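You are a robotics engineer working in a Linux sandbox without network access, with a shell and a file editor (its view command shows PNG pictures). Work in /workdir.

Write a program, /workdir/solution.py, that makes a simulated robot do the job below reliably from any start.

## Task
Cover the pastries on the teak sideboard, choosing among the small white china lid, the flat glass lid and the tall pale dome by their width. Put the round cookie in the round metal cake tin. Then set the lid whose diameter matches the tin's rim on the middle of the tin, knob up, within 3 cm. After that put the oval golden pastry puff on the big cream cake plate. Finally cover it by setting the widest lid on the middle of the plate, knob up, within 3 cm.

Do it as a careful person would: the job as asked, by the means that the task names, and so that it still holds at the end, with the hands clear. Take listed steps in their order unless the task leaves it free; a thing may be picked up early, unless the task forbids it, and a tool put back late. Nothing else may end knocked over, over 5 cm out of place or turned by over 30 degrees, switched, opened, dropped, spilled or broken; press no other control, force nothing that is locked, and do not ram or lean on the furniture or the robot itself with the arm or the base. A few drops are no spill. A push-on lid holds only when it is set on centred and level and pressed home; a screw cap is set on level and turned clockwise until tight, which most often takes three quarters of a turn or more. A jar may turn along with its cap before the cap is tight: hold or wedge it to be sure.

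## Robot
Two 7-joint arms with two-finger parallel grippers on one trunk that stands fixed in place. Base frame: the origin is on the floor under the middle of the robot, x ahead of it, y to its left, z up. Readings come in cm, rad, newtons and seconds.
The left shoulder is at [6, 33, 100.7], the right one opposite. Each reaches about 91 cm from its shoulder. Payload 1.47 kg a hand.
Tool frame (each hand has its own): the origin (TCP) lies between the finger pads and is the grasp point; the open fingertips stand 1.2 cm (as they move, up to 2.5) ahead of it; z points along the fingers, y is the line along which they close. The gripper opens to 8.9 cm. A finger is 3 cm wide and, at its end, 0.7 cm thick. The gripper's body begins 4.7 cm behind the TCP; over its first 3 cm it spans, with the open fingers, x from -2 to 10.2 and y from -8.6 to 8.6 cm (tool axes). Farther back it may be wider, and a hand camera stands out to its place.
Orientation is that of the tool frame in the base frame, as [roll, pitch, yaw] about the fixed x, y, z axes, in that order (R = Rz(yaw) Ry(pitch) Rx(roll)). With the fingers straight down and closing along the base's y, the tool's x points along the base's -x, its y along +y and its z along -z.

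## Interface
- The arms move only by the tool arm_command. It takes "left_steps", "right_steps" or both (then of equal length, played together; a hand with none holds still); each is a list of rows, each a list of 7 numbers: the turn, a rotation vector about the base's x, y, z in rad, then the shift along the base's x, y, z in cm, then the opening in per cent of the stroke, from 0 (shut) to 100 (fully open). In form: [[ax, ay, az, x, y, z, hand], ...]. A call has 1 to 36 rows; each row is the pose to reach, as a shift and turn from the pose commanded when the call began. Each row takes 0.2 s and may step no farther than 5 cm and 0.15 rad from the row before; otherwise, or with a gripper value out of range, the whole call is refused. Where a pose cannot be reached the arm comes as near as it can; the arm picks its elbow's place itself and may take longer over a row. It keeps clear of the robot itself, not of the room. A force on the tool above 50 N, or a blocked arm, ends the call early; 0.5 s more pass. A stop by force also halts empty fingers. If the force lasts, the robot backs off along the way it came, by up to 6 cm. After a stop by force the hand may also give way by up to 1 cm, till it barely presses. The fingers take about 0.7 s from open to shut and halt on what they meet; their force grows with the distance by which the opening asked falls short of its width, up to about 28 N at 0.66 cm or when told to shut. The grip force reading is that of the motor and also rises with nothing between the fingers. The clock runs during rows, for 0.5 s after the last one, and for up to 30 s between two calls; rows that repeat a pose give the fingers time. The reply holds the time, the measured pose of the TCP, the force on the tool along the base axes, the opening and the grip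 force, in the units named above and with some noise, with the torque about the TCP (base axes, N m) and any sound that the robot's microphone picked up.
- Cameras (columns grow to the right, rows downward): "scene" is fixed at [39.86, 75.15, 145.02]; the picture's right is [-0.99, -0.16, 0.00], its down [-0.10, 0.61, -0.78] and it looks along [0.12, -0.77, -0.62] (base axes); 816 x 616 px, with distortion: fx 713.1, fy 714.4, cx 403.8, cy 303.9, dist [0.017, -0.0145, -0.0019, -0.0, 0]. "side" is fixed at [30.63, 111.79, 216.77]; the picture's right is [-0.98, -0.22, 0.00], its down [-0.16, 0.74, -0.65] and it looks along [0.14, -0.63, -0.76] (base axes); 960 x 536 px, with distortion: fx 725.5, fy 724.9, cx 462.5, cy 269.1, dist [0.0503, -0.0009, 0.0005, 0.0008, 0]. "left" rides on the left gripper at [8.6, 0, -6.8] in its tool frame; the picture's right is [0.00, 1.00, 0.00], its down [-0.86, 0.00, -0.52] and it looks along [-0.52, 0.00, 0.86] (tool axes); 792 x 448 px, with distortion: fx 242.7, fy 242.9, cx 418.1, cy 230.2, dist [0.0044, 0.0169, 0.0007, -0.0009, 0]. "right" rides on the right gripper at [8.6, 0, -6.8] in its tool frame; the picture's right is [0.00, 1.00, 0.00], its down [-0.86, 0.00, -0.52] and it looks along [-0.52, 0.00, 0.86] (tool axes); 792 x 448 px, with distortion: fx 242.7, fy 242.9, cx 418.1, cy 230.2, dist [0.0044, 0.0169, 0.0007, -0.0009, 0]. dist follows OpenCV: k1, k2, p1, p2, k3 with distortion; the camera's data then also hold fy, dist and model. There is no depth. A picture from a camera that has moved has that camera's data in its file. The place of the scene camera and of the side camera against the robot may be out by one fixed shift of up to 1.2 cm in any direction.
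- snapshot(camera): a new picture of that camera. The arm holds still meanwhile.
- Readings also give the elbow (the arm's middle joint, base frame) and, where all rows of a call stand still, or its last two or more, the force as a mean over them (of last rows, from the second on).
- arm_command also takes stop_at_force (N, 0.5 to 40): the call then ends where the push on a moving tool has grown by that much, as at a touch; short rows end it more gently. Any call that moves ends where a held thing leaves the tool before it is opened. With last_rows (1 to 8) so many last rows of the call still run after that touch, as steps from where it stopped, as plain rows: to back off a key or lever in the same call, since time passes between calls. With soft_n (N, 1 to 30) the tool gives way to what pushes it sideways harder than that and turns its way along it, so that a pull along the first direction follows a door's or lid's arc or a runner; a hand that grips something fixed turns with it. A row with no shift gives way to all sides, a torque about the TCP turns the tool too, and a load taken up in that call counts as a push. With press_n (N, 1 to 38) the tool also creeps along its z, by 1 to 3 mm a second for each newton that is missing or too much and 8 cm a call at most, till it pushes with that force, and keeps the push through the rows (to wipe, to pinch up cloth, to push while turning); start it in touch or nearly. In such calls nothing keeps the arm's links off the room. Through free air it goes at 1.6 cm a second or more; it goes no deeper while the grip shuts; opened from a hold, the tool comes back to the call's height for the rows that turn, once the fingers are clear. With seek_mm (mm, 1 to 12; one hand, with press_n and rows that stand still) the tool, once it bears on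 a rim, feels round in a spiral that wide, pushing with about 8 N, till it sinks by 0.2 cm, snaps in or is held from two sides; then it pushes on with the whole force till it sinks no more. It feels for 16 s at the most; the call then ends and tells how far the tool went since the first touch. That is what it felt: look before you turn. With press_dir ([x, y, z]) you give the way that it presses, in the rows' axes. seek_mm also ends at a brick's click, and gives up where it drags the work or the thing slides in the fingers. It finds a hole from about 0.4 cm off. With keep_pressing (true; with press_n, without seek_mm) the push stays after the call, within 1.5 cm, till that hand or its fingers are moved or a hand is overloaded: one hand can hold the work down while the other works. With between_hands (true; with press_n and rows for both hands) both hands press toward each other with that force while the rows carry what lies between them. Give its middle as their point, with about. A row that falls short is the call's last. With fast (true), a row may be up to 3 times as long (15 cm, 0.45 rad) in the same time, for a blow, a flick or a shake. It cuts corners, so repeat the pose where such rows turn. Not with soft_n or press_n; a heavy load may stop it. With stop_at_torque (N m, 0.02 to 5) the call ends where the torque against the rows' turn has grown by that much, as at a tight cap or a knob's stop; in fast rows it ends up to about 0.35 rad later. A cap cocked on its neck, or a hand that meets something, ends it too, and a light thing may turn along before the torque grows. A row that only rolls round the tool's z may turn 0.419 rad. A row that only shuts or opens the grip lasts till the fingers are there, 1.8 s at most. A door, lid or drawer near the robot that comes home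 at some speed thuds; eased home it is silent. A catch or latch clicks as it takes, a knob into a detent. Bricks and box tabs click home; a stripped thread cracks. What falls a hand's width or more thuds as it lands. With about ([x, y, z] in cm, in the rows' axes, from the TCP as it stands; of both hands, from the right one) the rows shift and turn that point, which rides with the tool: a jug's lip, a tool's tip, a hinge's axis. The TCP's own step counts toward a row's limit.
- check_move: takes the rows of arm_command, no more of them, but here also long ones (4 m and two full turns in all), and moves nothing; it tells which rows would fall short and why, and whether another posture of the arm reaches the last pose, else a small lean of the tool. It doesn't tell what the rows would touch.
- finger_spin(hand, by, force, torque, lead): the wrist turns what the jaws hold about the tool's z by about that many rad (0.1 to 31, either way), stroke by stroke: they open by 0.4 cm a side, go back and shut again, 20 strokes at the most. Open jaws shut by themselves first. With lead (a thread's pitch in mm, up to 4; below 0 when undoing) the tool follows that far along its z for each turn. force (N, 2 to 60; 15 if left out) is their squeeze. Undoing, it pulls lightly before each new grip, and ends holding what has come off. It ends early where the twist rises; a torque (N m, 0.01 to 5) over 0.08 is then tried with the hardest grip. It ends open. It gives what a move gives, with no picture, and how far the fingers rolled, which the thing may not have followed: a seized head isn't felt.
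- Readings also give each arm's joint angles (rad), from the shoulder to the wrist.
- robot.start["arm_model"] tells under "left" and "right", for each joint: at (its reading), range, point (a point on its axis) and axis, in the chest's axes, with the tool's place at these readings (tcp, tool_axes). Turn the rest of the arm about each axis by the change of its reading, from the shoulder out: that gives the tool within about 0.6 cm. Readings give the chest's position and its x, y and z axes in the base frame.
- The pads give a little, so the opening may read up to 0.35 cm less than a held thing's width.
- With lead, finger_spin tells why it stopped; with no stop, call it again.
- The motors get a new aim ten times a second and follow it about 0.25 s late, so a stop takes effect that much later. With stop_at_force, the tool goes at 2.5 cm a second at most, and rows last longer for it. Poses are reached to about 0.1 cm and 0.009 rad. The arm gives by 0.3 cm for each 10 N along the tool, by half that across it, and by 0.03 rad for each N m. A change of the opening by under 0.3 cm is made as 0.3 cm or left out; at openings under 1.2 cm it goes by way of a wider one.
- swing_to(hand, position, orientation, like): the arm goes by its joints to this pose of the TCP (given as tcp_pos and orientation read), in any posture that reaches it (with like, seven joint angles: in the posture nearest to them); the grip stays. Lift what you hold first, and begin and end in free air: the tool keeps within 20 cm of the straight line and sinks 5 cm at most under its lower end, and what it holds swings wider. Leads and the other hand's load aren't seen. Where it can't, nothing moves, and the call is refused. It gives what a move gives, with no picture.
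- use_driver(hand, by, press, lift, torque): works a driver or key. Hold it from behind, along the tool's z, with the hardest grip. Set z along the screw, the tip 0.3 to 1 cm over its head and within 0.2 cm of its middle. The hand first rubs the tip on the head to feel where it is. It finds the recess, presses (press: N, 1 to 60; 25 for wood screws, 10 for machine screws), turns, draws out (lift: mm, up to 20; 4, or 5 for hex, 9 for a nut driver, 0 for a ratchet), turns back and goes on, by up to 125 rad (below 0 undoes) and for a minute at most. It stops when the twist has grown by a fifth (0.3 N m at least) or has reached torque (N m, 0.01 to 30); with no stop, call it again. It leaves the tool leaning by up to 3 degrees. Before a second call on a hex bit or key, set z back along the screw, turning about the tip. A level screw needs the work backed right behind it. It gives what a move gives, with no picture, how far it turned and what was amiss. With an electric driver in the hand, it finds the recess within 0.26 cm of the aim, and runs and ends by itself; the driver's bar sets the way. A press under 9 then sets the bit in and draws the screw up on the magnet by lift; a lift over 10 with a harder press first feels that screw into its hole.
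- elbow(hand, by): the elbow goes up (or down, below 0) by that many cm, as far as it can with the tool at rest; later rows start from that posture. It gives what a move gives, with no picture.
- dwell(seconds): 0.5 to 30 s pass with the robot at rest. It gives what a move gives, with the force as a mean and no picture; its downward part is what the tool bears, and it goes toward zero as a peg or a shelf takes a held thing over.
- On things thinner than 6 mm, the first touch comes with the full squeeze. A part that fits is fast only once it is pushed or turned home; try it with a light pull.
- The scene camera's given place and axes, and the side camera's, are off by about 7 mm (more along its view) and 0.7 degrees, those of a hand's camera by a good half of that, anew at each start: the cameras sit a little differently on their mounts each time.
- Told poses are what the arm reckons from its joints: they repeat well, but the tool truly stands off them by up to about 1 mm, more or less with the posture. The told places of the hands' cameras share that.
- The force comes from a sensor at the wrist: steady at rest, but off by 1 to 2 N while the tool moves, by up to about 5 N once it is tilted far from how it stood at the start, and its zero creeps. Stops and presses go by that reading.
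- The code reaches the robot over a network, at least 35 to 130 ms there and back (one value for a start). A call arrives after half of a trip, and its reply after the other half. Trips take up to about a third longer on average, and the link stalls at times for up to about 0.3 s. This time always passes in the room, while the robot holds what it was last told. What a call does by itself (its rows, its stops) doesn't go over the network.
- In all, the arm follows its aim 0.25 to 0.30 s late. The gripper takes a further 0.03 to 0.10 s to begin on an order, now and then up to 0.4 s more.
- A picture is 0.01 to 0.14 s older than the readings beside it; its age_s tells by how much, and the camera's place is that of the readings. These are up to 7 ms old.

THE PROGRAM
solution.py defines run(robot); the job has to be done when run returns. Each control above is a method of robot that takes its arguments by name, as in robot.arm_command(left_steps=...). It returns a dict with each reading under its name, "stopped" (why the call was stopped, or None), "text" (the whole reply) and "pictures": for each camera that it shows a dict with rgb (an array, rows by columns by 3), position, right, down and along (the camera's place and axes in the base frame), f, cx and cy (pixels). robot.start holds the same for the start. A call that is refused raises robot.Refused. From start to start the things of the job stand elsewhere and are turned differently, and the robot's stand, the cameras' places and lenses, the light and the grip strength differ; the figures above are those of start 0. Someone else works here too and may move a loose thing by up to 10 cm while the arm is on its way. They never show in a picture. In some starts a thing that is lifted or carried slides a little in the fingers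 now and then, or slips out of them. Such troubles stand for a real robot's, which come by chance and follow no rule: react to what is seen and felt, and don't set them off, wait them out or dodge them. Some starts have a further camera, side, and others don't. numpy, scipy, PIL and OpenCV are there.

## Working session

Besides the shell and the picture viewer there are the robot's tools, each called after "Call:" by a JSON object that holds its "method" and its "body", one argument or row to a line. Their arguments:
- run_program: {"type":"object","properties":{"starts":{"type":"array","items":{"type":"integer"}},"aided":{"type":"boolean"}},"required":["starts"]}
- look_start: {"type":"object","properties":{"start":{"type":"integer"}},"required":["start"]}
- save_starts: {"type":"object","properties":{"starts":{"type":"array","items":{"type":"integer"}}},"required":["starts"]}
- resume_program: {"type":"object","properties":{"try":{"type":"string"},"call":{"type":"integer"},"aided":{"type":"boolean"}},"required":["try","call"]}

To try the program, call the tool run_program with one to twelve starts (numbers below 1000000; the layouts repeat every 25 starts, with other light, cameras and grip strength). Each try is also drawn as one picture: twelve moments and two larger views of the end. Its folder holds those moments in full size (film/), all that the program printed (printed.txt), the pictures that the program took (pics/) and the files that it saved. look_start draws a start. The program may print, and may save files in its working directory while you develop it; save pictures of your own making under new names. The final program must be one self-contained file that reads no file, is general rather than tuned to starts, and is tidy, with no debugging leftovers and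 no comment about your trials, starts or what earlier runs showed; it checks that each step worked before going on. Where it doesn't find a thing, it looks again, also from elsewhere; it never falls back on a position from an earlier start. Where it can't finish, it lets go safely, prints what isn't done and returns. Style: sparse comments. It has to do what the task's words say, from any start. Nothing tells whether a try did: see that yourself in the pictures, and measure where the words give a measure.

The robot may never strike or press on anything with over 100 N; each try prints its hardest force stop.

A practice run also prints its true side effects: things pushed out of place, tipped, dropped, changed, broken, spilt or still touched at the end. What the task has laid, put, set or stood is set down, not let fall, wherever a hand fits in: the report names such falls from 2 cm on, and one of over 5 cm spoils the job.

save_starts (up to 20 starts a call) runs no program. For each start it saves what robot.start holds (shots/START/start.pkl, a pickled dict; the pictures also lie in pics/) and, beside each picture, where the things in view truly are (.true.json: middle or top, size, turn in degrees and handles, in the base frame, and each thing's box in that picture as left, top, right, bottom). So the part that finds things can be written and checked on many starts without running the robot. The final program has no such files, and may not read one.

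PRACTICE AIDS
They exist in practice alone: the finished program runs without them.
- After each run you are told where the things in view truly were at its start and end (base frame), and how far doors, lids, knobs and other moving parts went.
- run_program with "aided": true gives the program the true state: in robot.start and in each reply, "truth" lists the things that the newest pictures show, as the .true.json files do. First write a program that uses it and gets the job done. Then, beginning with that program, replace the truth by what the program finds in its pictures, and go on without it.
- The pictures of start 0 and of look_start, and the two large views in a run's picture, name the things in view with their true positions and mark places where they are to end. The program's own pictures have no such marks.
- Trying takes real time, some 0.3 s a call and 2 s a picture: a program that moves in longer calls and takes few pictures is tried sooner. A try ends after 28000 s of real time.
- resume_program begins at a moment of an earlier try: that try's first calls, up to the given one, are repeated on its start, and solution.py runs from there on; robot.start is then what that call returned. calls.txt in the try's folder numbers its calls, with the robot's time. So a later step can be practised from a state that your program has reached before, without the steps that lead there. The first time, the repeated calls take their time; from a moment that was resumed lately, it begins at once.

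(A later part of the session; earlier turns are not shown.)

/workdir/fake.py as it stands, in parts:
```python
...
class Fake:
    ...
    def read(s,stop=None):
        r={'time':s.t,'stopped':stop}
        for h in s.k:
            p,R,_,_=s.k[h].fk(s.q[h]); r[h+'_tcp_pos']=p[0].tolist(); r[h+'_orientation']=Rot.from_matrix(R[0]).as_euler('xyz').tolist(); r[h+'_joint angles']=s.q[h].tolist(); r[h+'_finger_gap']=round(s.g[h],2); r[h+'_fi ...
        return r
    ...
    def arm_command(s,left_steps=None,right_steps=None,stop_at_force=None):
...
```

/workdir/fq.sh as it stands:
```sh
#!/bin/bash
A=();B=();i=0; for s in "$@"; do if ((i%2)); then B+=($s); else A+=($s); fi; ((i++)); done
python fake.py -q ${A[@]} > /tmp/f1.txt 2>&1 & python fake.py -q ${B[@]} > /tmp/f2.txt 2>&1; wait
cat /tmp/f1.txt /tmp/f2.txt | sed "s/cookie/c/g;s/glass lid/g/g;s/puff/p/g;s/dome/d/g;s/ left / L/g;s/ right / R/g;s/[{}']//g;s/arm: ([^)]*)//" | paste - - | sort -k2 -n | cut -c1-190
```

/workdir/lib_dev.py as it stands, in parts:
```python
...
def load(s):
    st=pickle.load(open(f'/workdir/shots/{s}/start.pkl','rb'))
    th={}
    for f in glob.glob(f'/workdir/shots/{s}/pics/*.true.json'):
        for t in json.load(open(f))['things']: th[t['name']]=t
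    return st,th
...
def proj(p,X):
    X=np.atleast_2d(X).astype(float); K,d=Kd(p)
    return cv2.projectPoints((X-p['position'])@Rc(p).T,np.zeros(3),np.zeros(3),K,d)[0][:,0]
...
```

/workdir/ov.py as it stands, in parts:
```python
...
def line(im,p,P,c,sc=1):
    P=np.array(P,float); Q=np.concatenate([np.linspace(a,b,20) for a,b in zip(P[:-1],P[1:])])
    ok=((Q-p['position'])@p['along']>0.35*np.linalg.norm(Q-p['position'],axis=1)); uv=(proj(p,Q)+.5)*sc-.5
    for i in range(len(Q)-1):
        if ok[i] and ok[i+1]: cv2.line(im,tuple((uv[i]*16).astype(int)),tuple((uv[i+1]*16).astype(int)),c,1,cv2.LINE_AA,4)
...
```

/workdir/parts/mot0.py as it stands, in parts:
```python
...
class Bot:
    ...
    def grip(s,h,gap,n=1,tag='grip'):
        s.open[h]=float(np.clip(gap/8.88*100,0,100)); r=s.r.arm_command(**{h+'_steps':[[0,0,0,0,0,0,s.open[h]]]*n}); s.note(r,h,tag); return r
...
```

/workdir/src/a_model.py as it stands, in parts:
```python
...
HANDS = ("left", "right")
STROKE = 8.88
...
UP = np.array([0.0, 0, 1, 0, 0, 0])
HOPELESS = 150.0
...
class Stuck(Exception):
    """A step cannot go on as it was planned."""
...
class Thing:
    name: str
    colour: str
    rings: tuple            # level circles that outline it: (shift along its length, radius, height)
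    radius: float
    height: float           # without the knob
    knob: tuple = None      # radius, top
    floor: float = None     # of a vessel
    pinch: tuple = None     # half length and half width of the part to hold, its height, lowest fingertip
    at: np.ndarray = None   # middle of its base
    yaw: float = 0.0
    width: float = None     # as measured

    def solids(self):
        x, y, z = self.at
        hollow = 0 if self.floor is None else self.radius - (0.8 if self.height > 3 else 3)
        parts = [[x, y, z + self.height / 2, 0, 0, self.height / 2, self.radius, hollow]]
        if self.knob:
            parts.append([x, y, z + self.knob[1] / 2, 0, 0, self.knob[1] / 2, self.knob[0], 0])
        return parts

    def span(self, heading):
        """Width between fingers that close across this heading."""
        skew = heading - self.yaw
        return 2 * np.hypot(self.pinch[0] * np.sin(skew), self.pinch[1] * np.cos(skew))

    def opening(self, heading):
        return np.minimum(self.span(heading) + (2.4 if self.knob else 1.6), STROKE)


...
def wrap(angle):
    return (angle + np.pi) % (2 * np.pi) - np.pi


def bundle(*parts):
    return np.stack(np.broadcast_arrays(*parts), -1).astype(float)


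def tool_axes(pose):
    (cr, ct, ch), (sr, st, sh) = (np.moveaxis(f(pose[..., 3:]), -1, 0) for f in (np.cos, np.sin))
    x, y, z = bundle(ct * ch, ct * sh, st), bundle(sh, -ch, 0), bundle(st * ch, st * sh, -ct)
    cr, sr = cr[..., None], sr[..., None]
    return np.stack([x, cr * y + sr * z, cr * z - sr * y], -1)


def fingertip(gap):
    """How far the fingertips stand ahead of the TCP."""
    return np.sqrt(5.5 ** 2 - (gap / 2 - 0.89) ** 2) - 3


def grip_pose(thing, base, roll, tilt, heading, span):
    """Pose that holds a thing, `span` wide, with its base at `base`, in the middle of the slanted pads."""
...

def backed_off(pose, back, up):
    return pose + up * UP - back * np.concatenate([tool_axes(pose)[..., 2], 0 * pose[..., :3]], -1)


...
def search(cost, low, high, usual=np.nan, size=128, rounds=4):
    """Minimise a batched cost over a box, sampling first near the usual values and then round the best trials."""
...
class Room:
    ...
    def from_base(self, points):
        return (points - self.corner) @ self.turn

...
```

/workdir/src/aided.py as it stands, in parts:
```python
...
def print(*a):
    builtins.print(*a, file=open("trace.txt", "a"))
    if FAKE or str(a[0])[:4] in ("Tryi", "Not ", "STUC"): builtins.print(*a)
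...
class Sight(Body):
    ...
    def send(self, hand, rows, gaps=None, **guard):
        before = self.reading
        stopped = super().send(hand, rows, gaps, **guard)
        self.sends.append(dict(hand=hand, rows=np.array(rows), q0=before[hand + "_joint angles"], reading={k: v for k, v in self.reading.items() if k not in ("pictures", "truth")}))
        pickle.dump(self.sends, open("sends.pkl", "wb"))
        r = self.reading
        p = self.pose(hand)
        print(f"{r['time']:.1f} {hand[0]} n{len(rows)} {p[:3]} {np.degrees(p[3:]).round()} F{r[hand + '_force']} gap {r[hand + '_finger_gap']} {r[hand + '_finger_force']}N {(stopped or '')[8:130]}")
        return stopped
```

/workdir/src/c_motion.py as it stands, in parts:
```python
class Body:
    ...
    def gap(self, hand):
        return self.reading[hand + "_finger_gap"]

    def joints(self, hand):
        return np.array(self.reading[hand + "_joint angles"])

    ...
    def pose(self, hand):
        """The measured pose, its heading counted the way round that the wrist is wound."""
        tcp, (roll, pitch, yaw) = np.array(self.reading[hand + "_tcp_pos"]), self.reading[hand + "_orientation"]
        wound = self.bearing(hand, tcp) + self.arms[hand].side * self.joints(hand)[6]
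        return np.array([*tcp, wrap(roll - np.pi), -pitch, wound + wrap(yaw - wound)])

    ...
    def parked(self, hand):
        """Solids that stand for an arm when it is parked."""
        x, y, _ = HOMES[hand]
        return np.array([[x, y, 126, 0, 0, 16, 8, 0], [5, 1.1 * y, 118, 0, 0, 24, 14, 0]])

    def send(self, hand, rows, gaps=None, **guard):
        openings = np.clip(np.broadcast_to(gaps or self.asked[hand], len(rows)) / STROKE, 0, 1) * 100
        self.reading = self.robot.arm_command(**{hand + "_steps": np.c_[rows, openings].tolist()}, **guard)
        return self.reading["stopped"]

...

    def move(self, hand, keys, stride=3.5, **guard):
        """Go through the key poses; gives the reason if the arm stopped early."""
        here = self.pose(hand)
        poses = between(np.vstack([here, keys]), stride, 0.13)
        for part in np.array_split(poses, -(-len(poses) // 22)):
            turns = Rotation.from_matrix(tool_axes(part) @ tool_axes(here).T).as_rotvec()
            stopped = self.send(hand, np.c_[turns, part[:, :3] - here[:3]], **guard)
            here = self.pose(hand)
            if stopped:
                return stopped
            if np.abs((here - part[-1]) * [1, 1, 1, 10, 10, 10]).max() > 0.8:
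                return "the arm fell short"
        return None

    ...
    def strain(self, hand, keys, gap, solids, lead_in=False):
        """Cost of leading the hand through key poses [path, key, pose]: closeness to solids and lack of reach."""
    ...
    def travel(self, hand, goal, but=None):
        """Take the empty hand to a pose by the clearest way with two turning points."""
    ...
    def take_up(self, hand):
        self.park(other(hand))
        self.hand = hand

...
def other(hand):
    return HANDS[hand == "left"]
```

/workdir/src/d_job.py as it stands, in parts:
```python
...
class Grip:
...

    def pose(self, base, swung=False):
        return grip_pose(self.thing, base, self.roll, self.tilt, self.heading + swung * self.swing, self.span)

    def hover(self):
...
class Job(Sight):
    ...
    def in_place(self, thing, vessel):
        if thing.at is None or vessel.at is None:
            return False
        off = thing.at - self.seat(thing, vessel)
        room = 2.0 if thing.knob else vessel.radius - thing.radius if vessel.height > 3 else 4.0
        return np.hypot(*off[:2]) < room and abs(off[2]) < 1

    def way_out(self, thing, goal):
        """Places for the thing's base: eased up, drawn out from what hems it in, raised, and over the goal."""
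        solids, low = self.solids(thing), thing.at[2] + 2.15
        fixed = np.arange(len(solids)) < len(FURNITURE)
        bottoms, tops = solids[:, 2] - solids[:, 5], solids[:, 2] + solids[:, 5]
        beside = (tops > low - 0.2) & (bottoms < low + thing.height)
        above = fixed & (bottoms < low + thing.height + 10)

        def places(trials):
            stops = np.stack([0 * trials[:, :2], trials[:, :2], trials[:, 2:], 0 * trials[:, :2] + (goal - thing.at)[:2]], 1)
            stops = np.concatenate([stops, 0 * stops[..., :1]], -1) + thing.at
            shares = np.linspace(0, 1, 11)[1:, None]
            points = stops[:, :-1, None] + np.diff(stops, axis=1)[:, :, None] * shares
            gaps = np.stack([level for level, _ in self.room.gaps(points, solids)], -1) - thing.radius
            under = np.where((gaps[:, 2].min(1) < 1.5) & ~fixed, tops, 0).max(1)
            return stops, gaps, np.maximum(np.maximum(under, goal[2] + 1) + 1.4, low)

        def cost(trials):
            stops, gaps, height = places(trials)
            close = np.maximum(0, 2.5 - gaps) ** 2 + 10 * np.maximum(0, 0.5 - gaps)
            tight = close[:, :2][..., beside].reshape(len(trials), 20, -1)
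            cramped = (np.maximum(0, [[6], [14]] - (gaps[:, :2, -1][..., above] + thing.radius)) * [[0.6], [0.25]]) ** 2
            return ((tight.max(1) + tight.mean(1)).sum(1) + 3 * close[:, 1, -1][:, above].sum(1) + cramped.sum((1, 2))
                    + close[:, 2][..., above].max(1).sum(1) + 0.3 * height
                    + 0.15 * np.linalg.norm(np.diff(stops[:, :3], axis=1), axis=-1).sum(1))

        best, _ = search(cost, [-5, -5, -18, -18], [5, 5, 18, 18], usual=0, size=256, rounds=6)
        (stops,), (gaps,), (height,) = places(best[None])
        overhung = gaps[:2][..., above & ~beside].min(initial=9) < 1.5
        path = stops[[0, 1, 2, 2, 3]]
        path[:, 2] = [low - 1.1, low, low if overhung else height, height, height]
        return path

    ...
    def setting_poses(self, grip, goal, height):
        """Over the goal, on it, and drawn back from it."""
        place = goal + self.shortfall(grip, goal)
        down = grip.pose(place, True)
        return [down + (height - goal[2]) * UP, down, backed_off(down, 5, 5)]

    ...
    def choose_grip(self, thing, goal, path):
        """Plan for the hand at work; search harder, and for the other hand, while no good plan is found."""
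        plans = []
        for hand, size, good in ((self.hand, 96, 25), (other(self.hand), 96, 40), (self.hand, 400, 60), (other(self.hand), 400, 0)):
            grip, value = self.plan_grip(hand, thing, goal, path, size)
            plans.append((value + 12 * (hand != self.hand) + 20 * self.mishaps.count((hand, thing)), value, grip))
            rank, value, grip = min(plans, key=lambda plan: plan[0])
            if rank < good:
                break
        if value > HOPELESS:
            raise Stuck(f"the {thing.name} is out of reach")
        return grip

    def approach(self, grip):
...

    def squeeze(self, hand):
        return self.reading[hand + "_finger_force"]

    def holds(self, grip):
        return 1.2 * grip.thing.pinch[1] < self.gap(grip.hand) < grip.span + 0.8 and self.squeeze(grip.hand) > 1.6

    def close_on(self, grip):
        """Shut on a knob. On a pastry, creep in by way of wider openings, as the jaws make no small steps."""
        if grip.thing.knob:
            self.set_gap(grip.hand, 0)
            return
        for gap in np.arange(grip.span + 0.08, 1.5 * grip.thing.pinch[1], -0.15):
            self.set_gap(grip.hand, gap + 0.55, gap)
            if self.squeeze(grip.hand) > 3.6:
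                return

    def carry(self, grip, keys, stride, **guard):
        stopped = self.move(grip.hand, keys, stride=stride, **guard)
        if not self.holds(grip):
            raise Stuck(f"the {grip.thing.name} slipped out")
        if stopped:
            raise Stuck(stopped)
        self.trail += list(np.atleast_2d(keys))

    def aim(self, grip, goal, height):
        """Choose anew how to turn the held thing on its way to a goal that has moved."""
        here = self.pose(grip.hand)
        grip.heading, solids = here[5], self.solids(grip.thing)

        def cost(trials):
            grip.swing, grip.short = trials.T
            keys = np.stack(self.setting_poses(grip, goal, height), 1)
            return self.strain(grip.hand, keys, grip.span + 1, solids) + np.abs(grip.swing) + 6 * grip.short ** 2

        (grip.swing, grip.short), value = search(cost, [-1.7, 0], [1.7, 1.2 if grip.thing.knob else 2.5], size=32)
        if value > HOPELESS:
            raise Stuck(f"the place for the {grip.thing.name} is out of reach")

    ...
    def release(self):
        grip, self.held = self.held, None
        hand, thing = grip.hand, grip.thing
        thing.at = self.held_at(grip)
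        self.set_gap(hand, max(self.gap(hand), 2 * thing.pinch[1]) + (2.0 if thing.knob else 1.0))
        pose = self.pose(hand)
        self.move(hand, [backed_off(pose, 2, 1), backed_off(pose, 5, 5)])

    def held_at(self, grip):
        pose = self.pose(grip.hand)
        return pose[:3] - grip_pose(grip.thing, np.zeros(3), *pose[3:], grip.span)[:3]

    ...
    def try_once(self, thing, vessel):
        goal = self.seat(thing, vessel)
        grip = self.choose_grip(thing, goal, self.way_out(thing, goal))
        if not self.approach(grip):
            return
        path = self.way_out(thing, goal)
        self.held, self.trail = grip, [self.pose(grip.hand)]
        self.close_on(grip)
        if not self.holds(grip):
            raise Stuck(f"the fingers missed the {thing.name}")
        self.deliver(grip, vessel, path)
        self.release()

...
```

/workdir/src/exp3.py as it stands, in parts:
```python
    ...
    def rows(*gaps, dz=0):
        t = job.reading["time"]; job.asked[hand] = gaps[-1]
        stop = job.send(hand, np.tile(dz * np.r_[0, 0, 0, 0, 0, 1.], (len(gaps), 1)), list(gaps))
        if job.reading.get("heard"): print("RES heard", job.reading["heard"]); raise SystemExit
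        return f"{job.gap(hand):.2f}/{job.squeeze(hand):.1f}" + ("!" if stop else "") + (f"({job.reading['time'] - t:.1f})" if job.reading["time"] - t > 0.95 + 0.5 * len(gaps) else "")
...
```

View /workdir/v/m1.png

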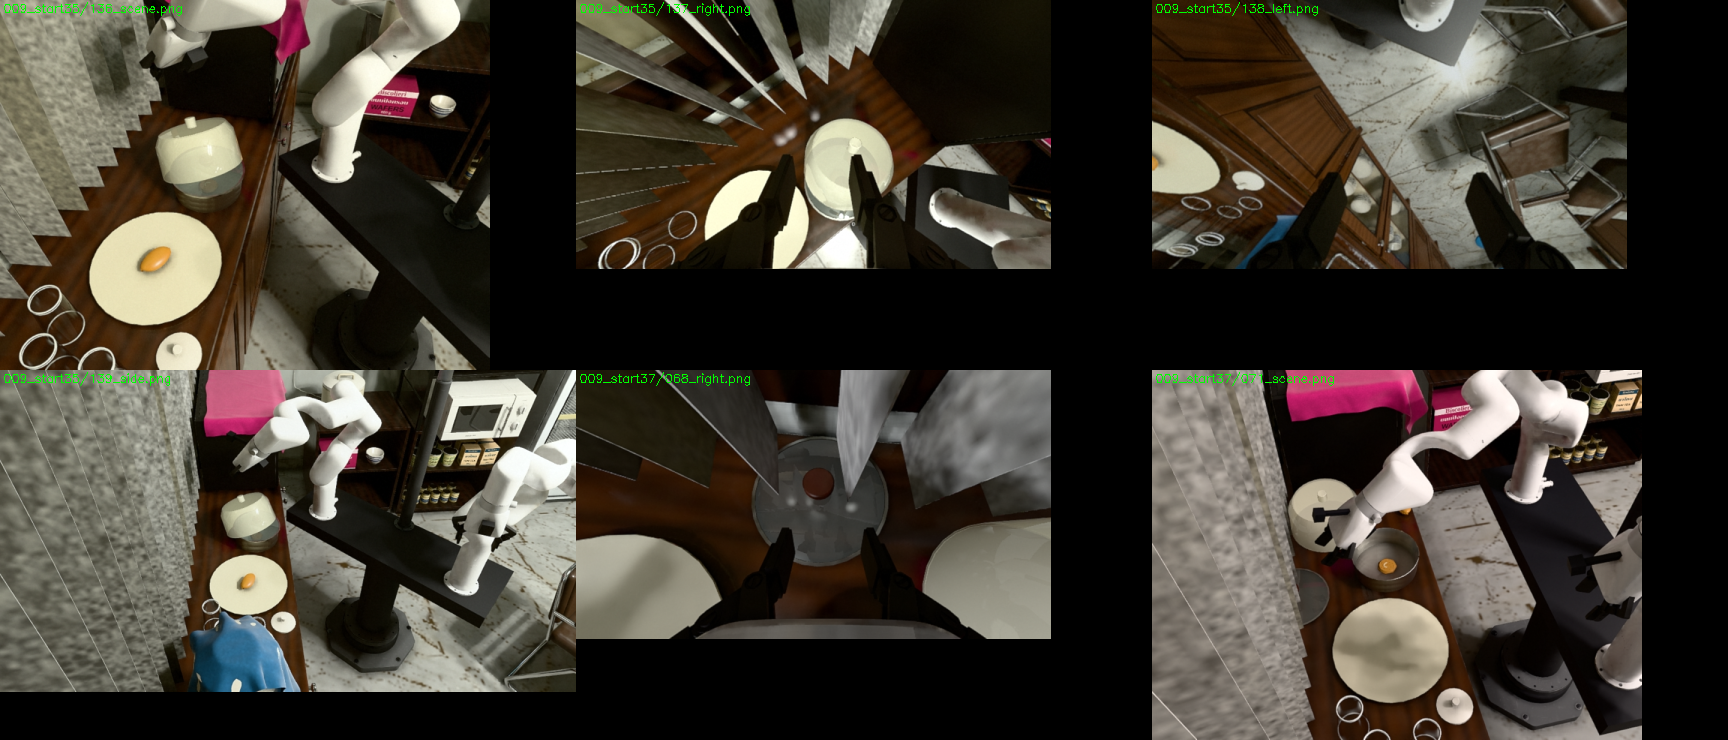

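```bash
cd /workdir && python - <<'E'
s=open('src/a_model.py').read()
s=s.replace('''    yaw: float = 0.0
''','''    yaw: float = 0.0
    lean: tuple = (0, 0)    # rotation vector about the middle of its base
''')
s=s.replace('''def backed_off(''','''def tipping(lean):
    lean = np.asarray(lean, float)
    return Rotation.from_rotvec(bundle(lean[..., 0], lean[..., 1], 0)).as_matrix()


def tipped(pose, about, lean):
    turn = tipping(lean)
    x, y, _ = np.moveaxis(turn @ tool_axes(pose), -1, 0)
    tilt, heading = np.arcsin(x[..., 2]), pose[..., 5] + wrap(np.arctan2(x[..., 1], x[..., 0]) - pose[..., 5])
    roll = np.arcsin(np.clip(-y[..., 2] / np.cos(tilt), -1, 1))
    return np.concatenate([about + (pose[..., :3] - about) @ turn.T, bundle(roll, tilt, heading)], -1)


def backed_off(''')
open('src/a_model.py','w').write(s)

s=open('src/c_motion.py').read()
a=s.index('    def send(self'); b=s.index('    def move(self')
s=s[:a]+'''    def send(self, hand, rows, **guard):
        openings = np.full(len(rows), 100 * np.clip(self.asked[hand] / STROKE, 0, 1))
        self.reading = self.robot.arm_command(**{hand + "_steps": np.c_[rows, openings].tolist()}, **guard)
        return self.reading["stopped"]

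    def set_gap(self, hand, gap):
        self.asked[hand] = float(gap)
        self.send(hand, np.zeros((1, 6)))

'''+s[b:]
s=s.replace('''    def joints(self''','''    def squeeze(self, hand):
        return self.reading[hand + "_finger_force"]

    def joints(self''')
open('src/c_motion.py','w').write(s)
s=open('src/aided.py').read()
s=s.replace("rows, gaps=None, **guard","rows, **guard").replace("rows, gaps, **guard","rows, **guard")
open('src/aided.py','w').write(s)

s=open('src/d_job.py').read()
def rep(a,b,n=1):
    global s
    assert s.count(a)>=1,a
    s=s.replace(a,b)
rep('''    def pose(self, base, swung=False):
        return grip_pose(self.thing, base, self.roll, self.tilt, self.heading + swung * self.swing, self.span)
''','''    def pose(self, base):
        return tipped(grip_pose(self.thing, base, self.roll, self.tilt, self.heading, self.span), base, self.thing.lean)

    def setting(self, base):
        return grip_pose(self.thing, base, self.roll, self.tilt, self.heading + self.swing, self.span)
''')
rep("down = grip.pose(place, True)","down = grip.setting(place)")
rep("return np.hypot(*off[:2]) < room and abs(off[2]) < 1","return np.hypot(*off[:2]) < room and abs(off[2]) < 1 and np.hypot(*thing.lean) < 0.15")
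rep('''        above = fixed & (bottoms < low + thing.height + 10)
''','''        above = fixed & (bottoms < low + thing.height + 10)
        nested = any(level < thing.radius - 1 for level, _ in self.room.gaps(thing.at, solids[beside & ~fixed]))
        dip = thing.radius * np.sin(np.hypot(*thing.lean))
''')
rep("np.maximum(np.maximum(under, goal[2] + 1) + 1.4, low)","np.maximum(np.maximum(under, goal[2] + 1) + 1.4 + dip, low)")
rep('''        best, _ = search(cost, [-5, -5, -18, -18], [5, 5, 18, 18], usual=0, size=256, rounds=6)
''','''        best = np.zeros(4) if nested else search(cost, [-5, -5, -18, -18], [5, 5, 18, 18], usual=0, size=256, rounds=6)[0]
''')
rep('''        if value > HOPELESS:
            raise Stuck(f"the {thing.name} is out of reach")
        return grip
''','''        return grip, value

    def draw_out(self, thing):
        """Slide a thing that the fingers cannot get round into the open, with shut fingertips on its top."""
        solids, shares = self.solids(thing), np.linspace(0, 1, 8)[:, None]
        standing = (solids[:, 2] - solids[:, 5] < thing.at[2] + thing.height) & (solids[:, 2] + solids[:, 5] > thing.at[2] + 0.5)

        def crowding(trials):
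            places = thing.at + shares * bundle(*trials.T, 0)[:, None]
            gaps = np.stack([level for level, _ in self.room.gaps(places, solids)], -1)
            scrape = np.maximum(0, np.minimum(gaps[:, 0], thing.radius + 1) - gaps.min(1))[:, standing]
            brink = np.maximum(0, thing.radius + 1 - self.room.from_base(places[:, -1])[:, 0])
            return ((np.maximum(0, 6.5 - gaps[:, -1]) ** 2).sum(1) + 30 * (scrape.sum(1) + brink)
                    + 0.3 * np.linalg.norm(trials, axis=1))

        shift = np.append(search(crowding, [-12, -12], [12, 12])[0], 0)
        lead = 0.6 * thing.radius * shift / (np.linalg.norm(shift) + 1e-6) if thing.knob else 0
        spot = thing.at + lead + [0, 0, thing.height]

        def poses(trials):
            touch = backed_off(bundle(*spot, 0, *trials.T), fingertip(0), 1.5 * np.abs(np.sin(trials[:, :1])))
            touch[:, :2] += (1.5 * np.sign(trials[:, 0]) * np.cos(trials[:, 0]))[:, None] * bundle(np.cos(trials[:, 1]), np.sin(trials[:, 1]))
            end = touch + np.r_[shift, 0, 0, 0]
            return np.stack([backed_off(touch, 3, 4), touch + 2.5 * UP, touch, end, backed_off(end, 3, 5)], 1)

        plans = {hand: search(lambda trials: self.strain(hand, poses(trials), 0, np.r_[solids, self.parked(other(hand))], True),
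                              [0, -3], [1.1, 3], size=48) for hand in HANDS}
        hand = min(HANDS, key=lambda hand: plans[hand][1] + 15 * (hand != self.hand))
        if plans[hand][1] > HOPELESS or np.linalg.norm(shift) < 1:
            raise Stuck(f"the {thing.name} is out of reach")
        hover, above, touch, end, clear = poses(plans[hand][0][None])[0]
        self.take_up(hand)
        self.asked[hand] = 0
        self.travel(hand, hover)
        if self.move(hand, [above, touch - UP], stride=0.4, stop_at_force=3) and self.pose(hand)[2] < touch[2] + 2:
            self.move(hand, self.pose(hand) + end - touch, stride=0.6, press_n=8 if thing.knob else 3, press_dir=[0, 0, -1])
            thing.at = thing.at + shift
        self.move(hand, [self.pose(hand) + 2 * UP, backed_off(self.pose(hand), 3, 5)])
''')
rep('''    def squeeze(self, hand):
        return self.reading[hand + "_finger_force"]

''','')
a=s.index('    def holds(self'); b=s.index('    def aim(self')
s=s[:a]+'''    def holds(self, grip):
        return 1.2 * grip.thing.pinch[1] < self.gap(grip.hand) < grip.span + 0.8 and self.squeeze(grip.hand) > 1.6

    def pinch(self, grip, enough):
        """Close on a pastry in the smallest steps that the jaws make well, until they press with this force."""
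        while self.squeeze(grip.hand) < enough and self.asked[grip.hand] > 2 * grip.thing.pinch[1] - 1:
            self.set_gap(grip.hand, min(self.asked[grip.hand] - 0.35, grip.span - 0.3))

    def carry(self, grip, keys, stride):
        stopped = self.move(grip.hand, keys, stride=stride)
        if not grip.thing.knob:
            self.pinch(grip, 2.8)
        if not self.holds(grip):
            raise Stuck(f"the {grip.thing.name} slipped out")
        if stopped:
            raise Stuck(stopped)
        self.trail += list(np.atleast_2d(keys))

'''+s[b:]
rep("        grip.heading, solids = here[5], self.solids(grip.thing)\n","        solids = self.solids(grip.thing)\n")
rep("        here = self.pose(grip.hand)\n        solids = self.solids(grip.thing)\n","        solids, turned = self.solids(grip.thing), self.pose(grip.hand)[5] - grip.heading\n")
rep("+ np.abs(grip.swing) + 6 * grip.short ** 2\n\n        (grip.swing, grip.short), value = search(cost, [-1.7, 0], [1.7, 1.2 if grip.thing.knob else 2.5], size=32)",
    "+ np.abs(grip.swing - turned) + 6 * grip.short ** 2\n\n        (grip.swing, grip.short), value = search(cost, [turned - 1.7, 0], [turned + 1.7, 1.2 if grip.thing.knob else 2.5], size=32)")
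rep('''        grip = self.choose_grip(thing, goal, self.way_out(thing, goal))
        if not''','''        grip, cost = self.choose_grip(thing, goal, self.way_out(thing, goal))
        if cost > HOPELESS:
            self.draw_out(thing)
            return
        if not''')
rep('''        self.close_on(grip)
''','''        if thing.knob:
            self.set_gap(grip.hand, 0)
        else:
            self.pinch(grip, 4.5)
''')
rep('''        thing.at = self.held_at(grip)
''','''        thing.at, thing.lean = self.held_at(grip), (0, 0)
''')
open('src/d_job.py','w').write(s)
E
./fq.sh 0 10 19 23; cat > /tmp/cs.py <<'E'
import sys,glob,pickle; sys.path.insert(0,'/workdir'); from lib_dev import *
import matplotlib
E
python /tmp/cs.py
```

```text
== 0 t=110 cpu=4.0 furn: (1.5, 0, 42), 	    c L10.2 | g L10.6 | p L14.3 | d L2.5
== 10 t=119 cpu=10.9 , furn: (-1.3, 2, 49)	    c R67.9 | c L1605.5 | c R67.0 | c L1608.6 | g R35.8 | g L4226.3 | p R53.4 | p L168.0 | p R49.6 | d R2.2
== 19 t=116 cpu=8.6 , furn: (0.2, 0, 40)	    c L41.5 | c R42.9 | c L40.8 | g L34.6 | g R1417.6 | p L21.9 | d L1358.1 | d R11.2
== 23 t=117 cpu=6.1 furn: (-0.6, 2, 0), 	    c L9.7 | g L10.3 | p L44.8 | p R91.7 | p L43.4 | d L1.7Traceback (most recent call last):
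  File "/tmp/cs.py", line 2, in <module>
    import matplotlib
ModuleNotFoundError: No module named 'matplotlib'
```

```bash
cd /workdir && cat > data.py <<'E'
import glob,pickle,os,numpy as np,cv2
from lib_dev import load
from scipy.spatial.transform import Rotation
TRUE={"cookie":"cashew cookie","puff":"curry puff","tin":"round cake tin","plate":"cake plate","glass lid":"glass pot lid","dome":"cake dome","china lid":"china mug lid"}
def module(*parts):
    M={'__name__':'sol'}; exec(compile(''.join(open(f'/workdir/src/{p}.py').read() for p in parts),'sol','exec'),M); return M
def true_room(th):
    p=th['cake plate']; a=np.radians(p['yaw']+90); return (*(np.array(p['centre'])+Rotation.from_euler('z',a).apply([45.5-63,-30.7-25,0]))[:2],a)
def base(t): return np.array([*t['centre'][:2],t['centre'][2]-t['size'][2]/2])
def shots():
    for d in sorted(glob.glob('/workdir/shots/*'),key=lambda d:int(os.path.basename(d)) if os.path.basename(d).isdigit() else -1):
        if os.path.exists(d+'/start.pkl'): n=int(os.path.basename(d)); yield n,*load(n)
def logs(pattern):
    for d in sorted(glob.glob('/workdir/runs/'+pattern)):
        if not os.path.exists(d+'/log.pkl'): continue
        L=pickle.load(open(d+'/log.pkl','rb')); F=sorted(glob.glob(d+'/pics/*.png')); n0=sum(os.path.basename(f).startswith('000') for f in F)
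        F=[f"{d}/pics/000_{l['cam']}.png" for l in L[:n0]]+F[n0:]
        for l,f in zip(L,F): assert l['cam'] in f; l['file']=f
        yield d,L,n0
def picture(l): return dict(l['pic'],rgb=cv2.imread(l['file'])[:,:,::-1].copy())
E
python - <<'E'
from data import *
from lib_dev import proj
S=set(); rows=[]
def sample(p,th,tag):
    R=true_room(th); T=Rotation.from_euler('z',R[2]).as_matrix(); rng=np.random.default_rng(0); img=cv2.blur(p['rgb'],(3,3)).astype(float)
    def take(name,P):
        d=(P-p['position'])@np.array(p['along']); c=(P-p['position'])@np.array([p['right'],p['down']]).T/d[:,None]
        uv=proj(p,P).round().astype(int); ok=(d>1)&(np.abs(c)<1.8).all(1)&(uv>=0).all(1)&(uv<img.shape[1::-1]).all(1)
        if p['f']<400: ok&=uv[:,1]<255
        if ok.sum()>12:
            c=img[uv[ok,1],uv[ok,0]]; rows.append((name,tag,c))
    disc=lambda r:(lambda a,q:np.c_[q*np.cos(a),q*np.sin(a),0*a])(rng.uniform(0,7,40),r*rng.uniform(0,1,40)**.5)
    for k,(r,z) in dict(cookie=(1.8,.8),puff=(1.4,1.6),tin=(7.5,6),plate=(12,1.5),dome=(8,7)).items()|{('glass lid',(8,.8)),('china lid',(3.5,.8))}:
        if TRUE[k] in th and th[TRUE[k]]['centre'][2]>80: take(k,base(th[TRUE[k]])+disc(r)+[0,0,z])
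    take('wood',np.r_[rng.uniform([31,46,83],[36,68,83],(20,3)),rng.uniform([1,23,83],[4,45,83],(20,3))]@T.T+[R[0],R[1],0])
for n,st,th in shots():
    for c,p in st['pictures'].items(): S.add((p.get('model'),len(p.get('dist',[])))); sample(p,th,(n,c))
for d,L,n0 in logs('00[79]*'):
    for l in L[n0:]:
        if not l['held'] and l['cam'] in('left','right'): sample(picture(l),l['truth'],(d[-2:],l['cam']))
print(S,len(rows),{len(st['pictures']) for n,st,th in shots()})
col={'cookie':(0,140,255),'puff':(0,255,255),'tin':(255,0,0),'plate':(255,255,255),'dome':(0,255,0),'glass lid':(255,255,0),'china lid':(255,0,255),'wood':(0,0,255)}
im=np.zeros((600,1500,3),np.uint8)
for v in np.arange(-1,1.01,.1): cv2.line(im,(int(200+v*700),0),(int(200+v*700),600),(50,50,50) if abs(v)>.01 else (120,120,120)); cv2.line(im,(0,int(480-v*700)),(750,int(480-v*700)),(50,50,50) if abs(v)>.01 else (120,120,120))
for v in np.arange(0,1.01,.1): cv2.line(im,(int(800+v*700),0),(int(800+v*700),600),(50,50,50))
for v in range(0,256,25): cv2.line(im,(800,int(590-v*2.3)),(1500,int(590-v*2.3)),(50,50,50))
for name,tag,c in rows:
    r,g,b=np.median(c,0); m=max(r,g,b)+8
    cv2.circle(im,(int(200+(r-g)/m*700),int(480-(g-b)/m*700)),1,col[name],-1); cv2.circle(im,(int(800+abs(r-b)/m*700),int(590-g*2.3)),1,col[name],-1)
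cv2.imwrite('v/m1.png',im)
E
```

```text
{('radial', 5)} 1148 {4}<stdin>:8: RuntimeWarning: invalid value encountered in cast
```

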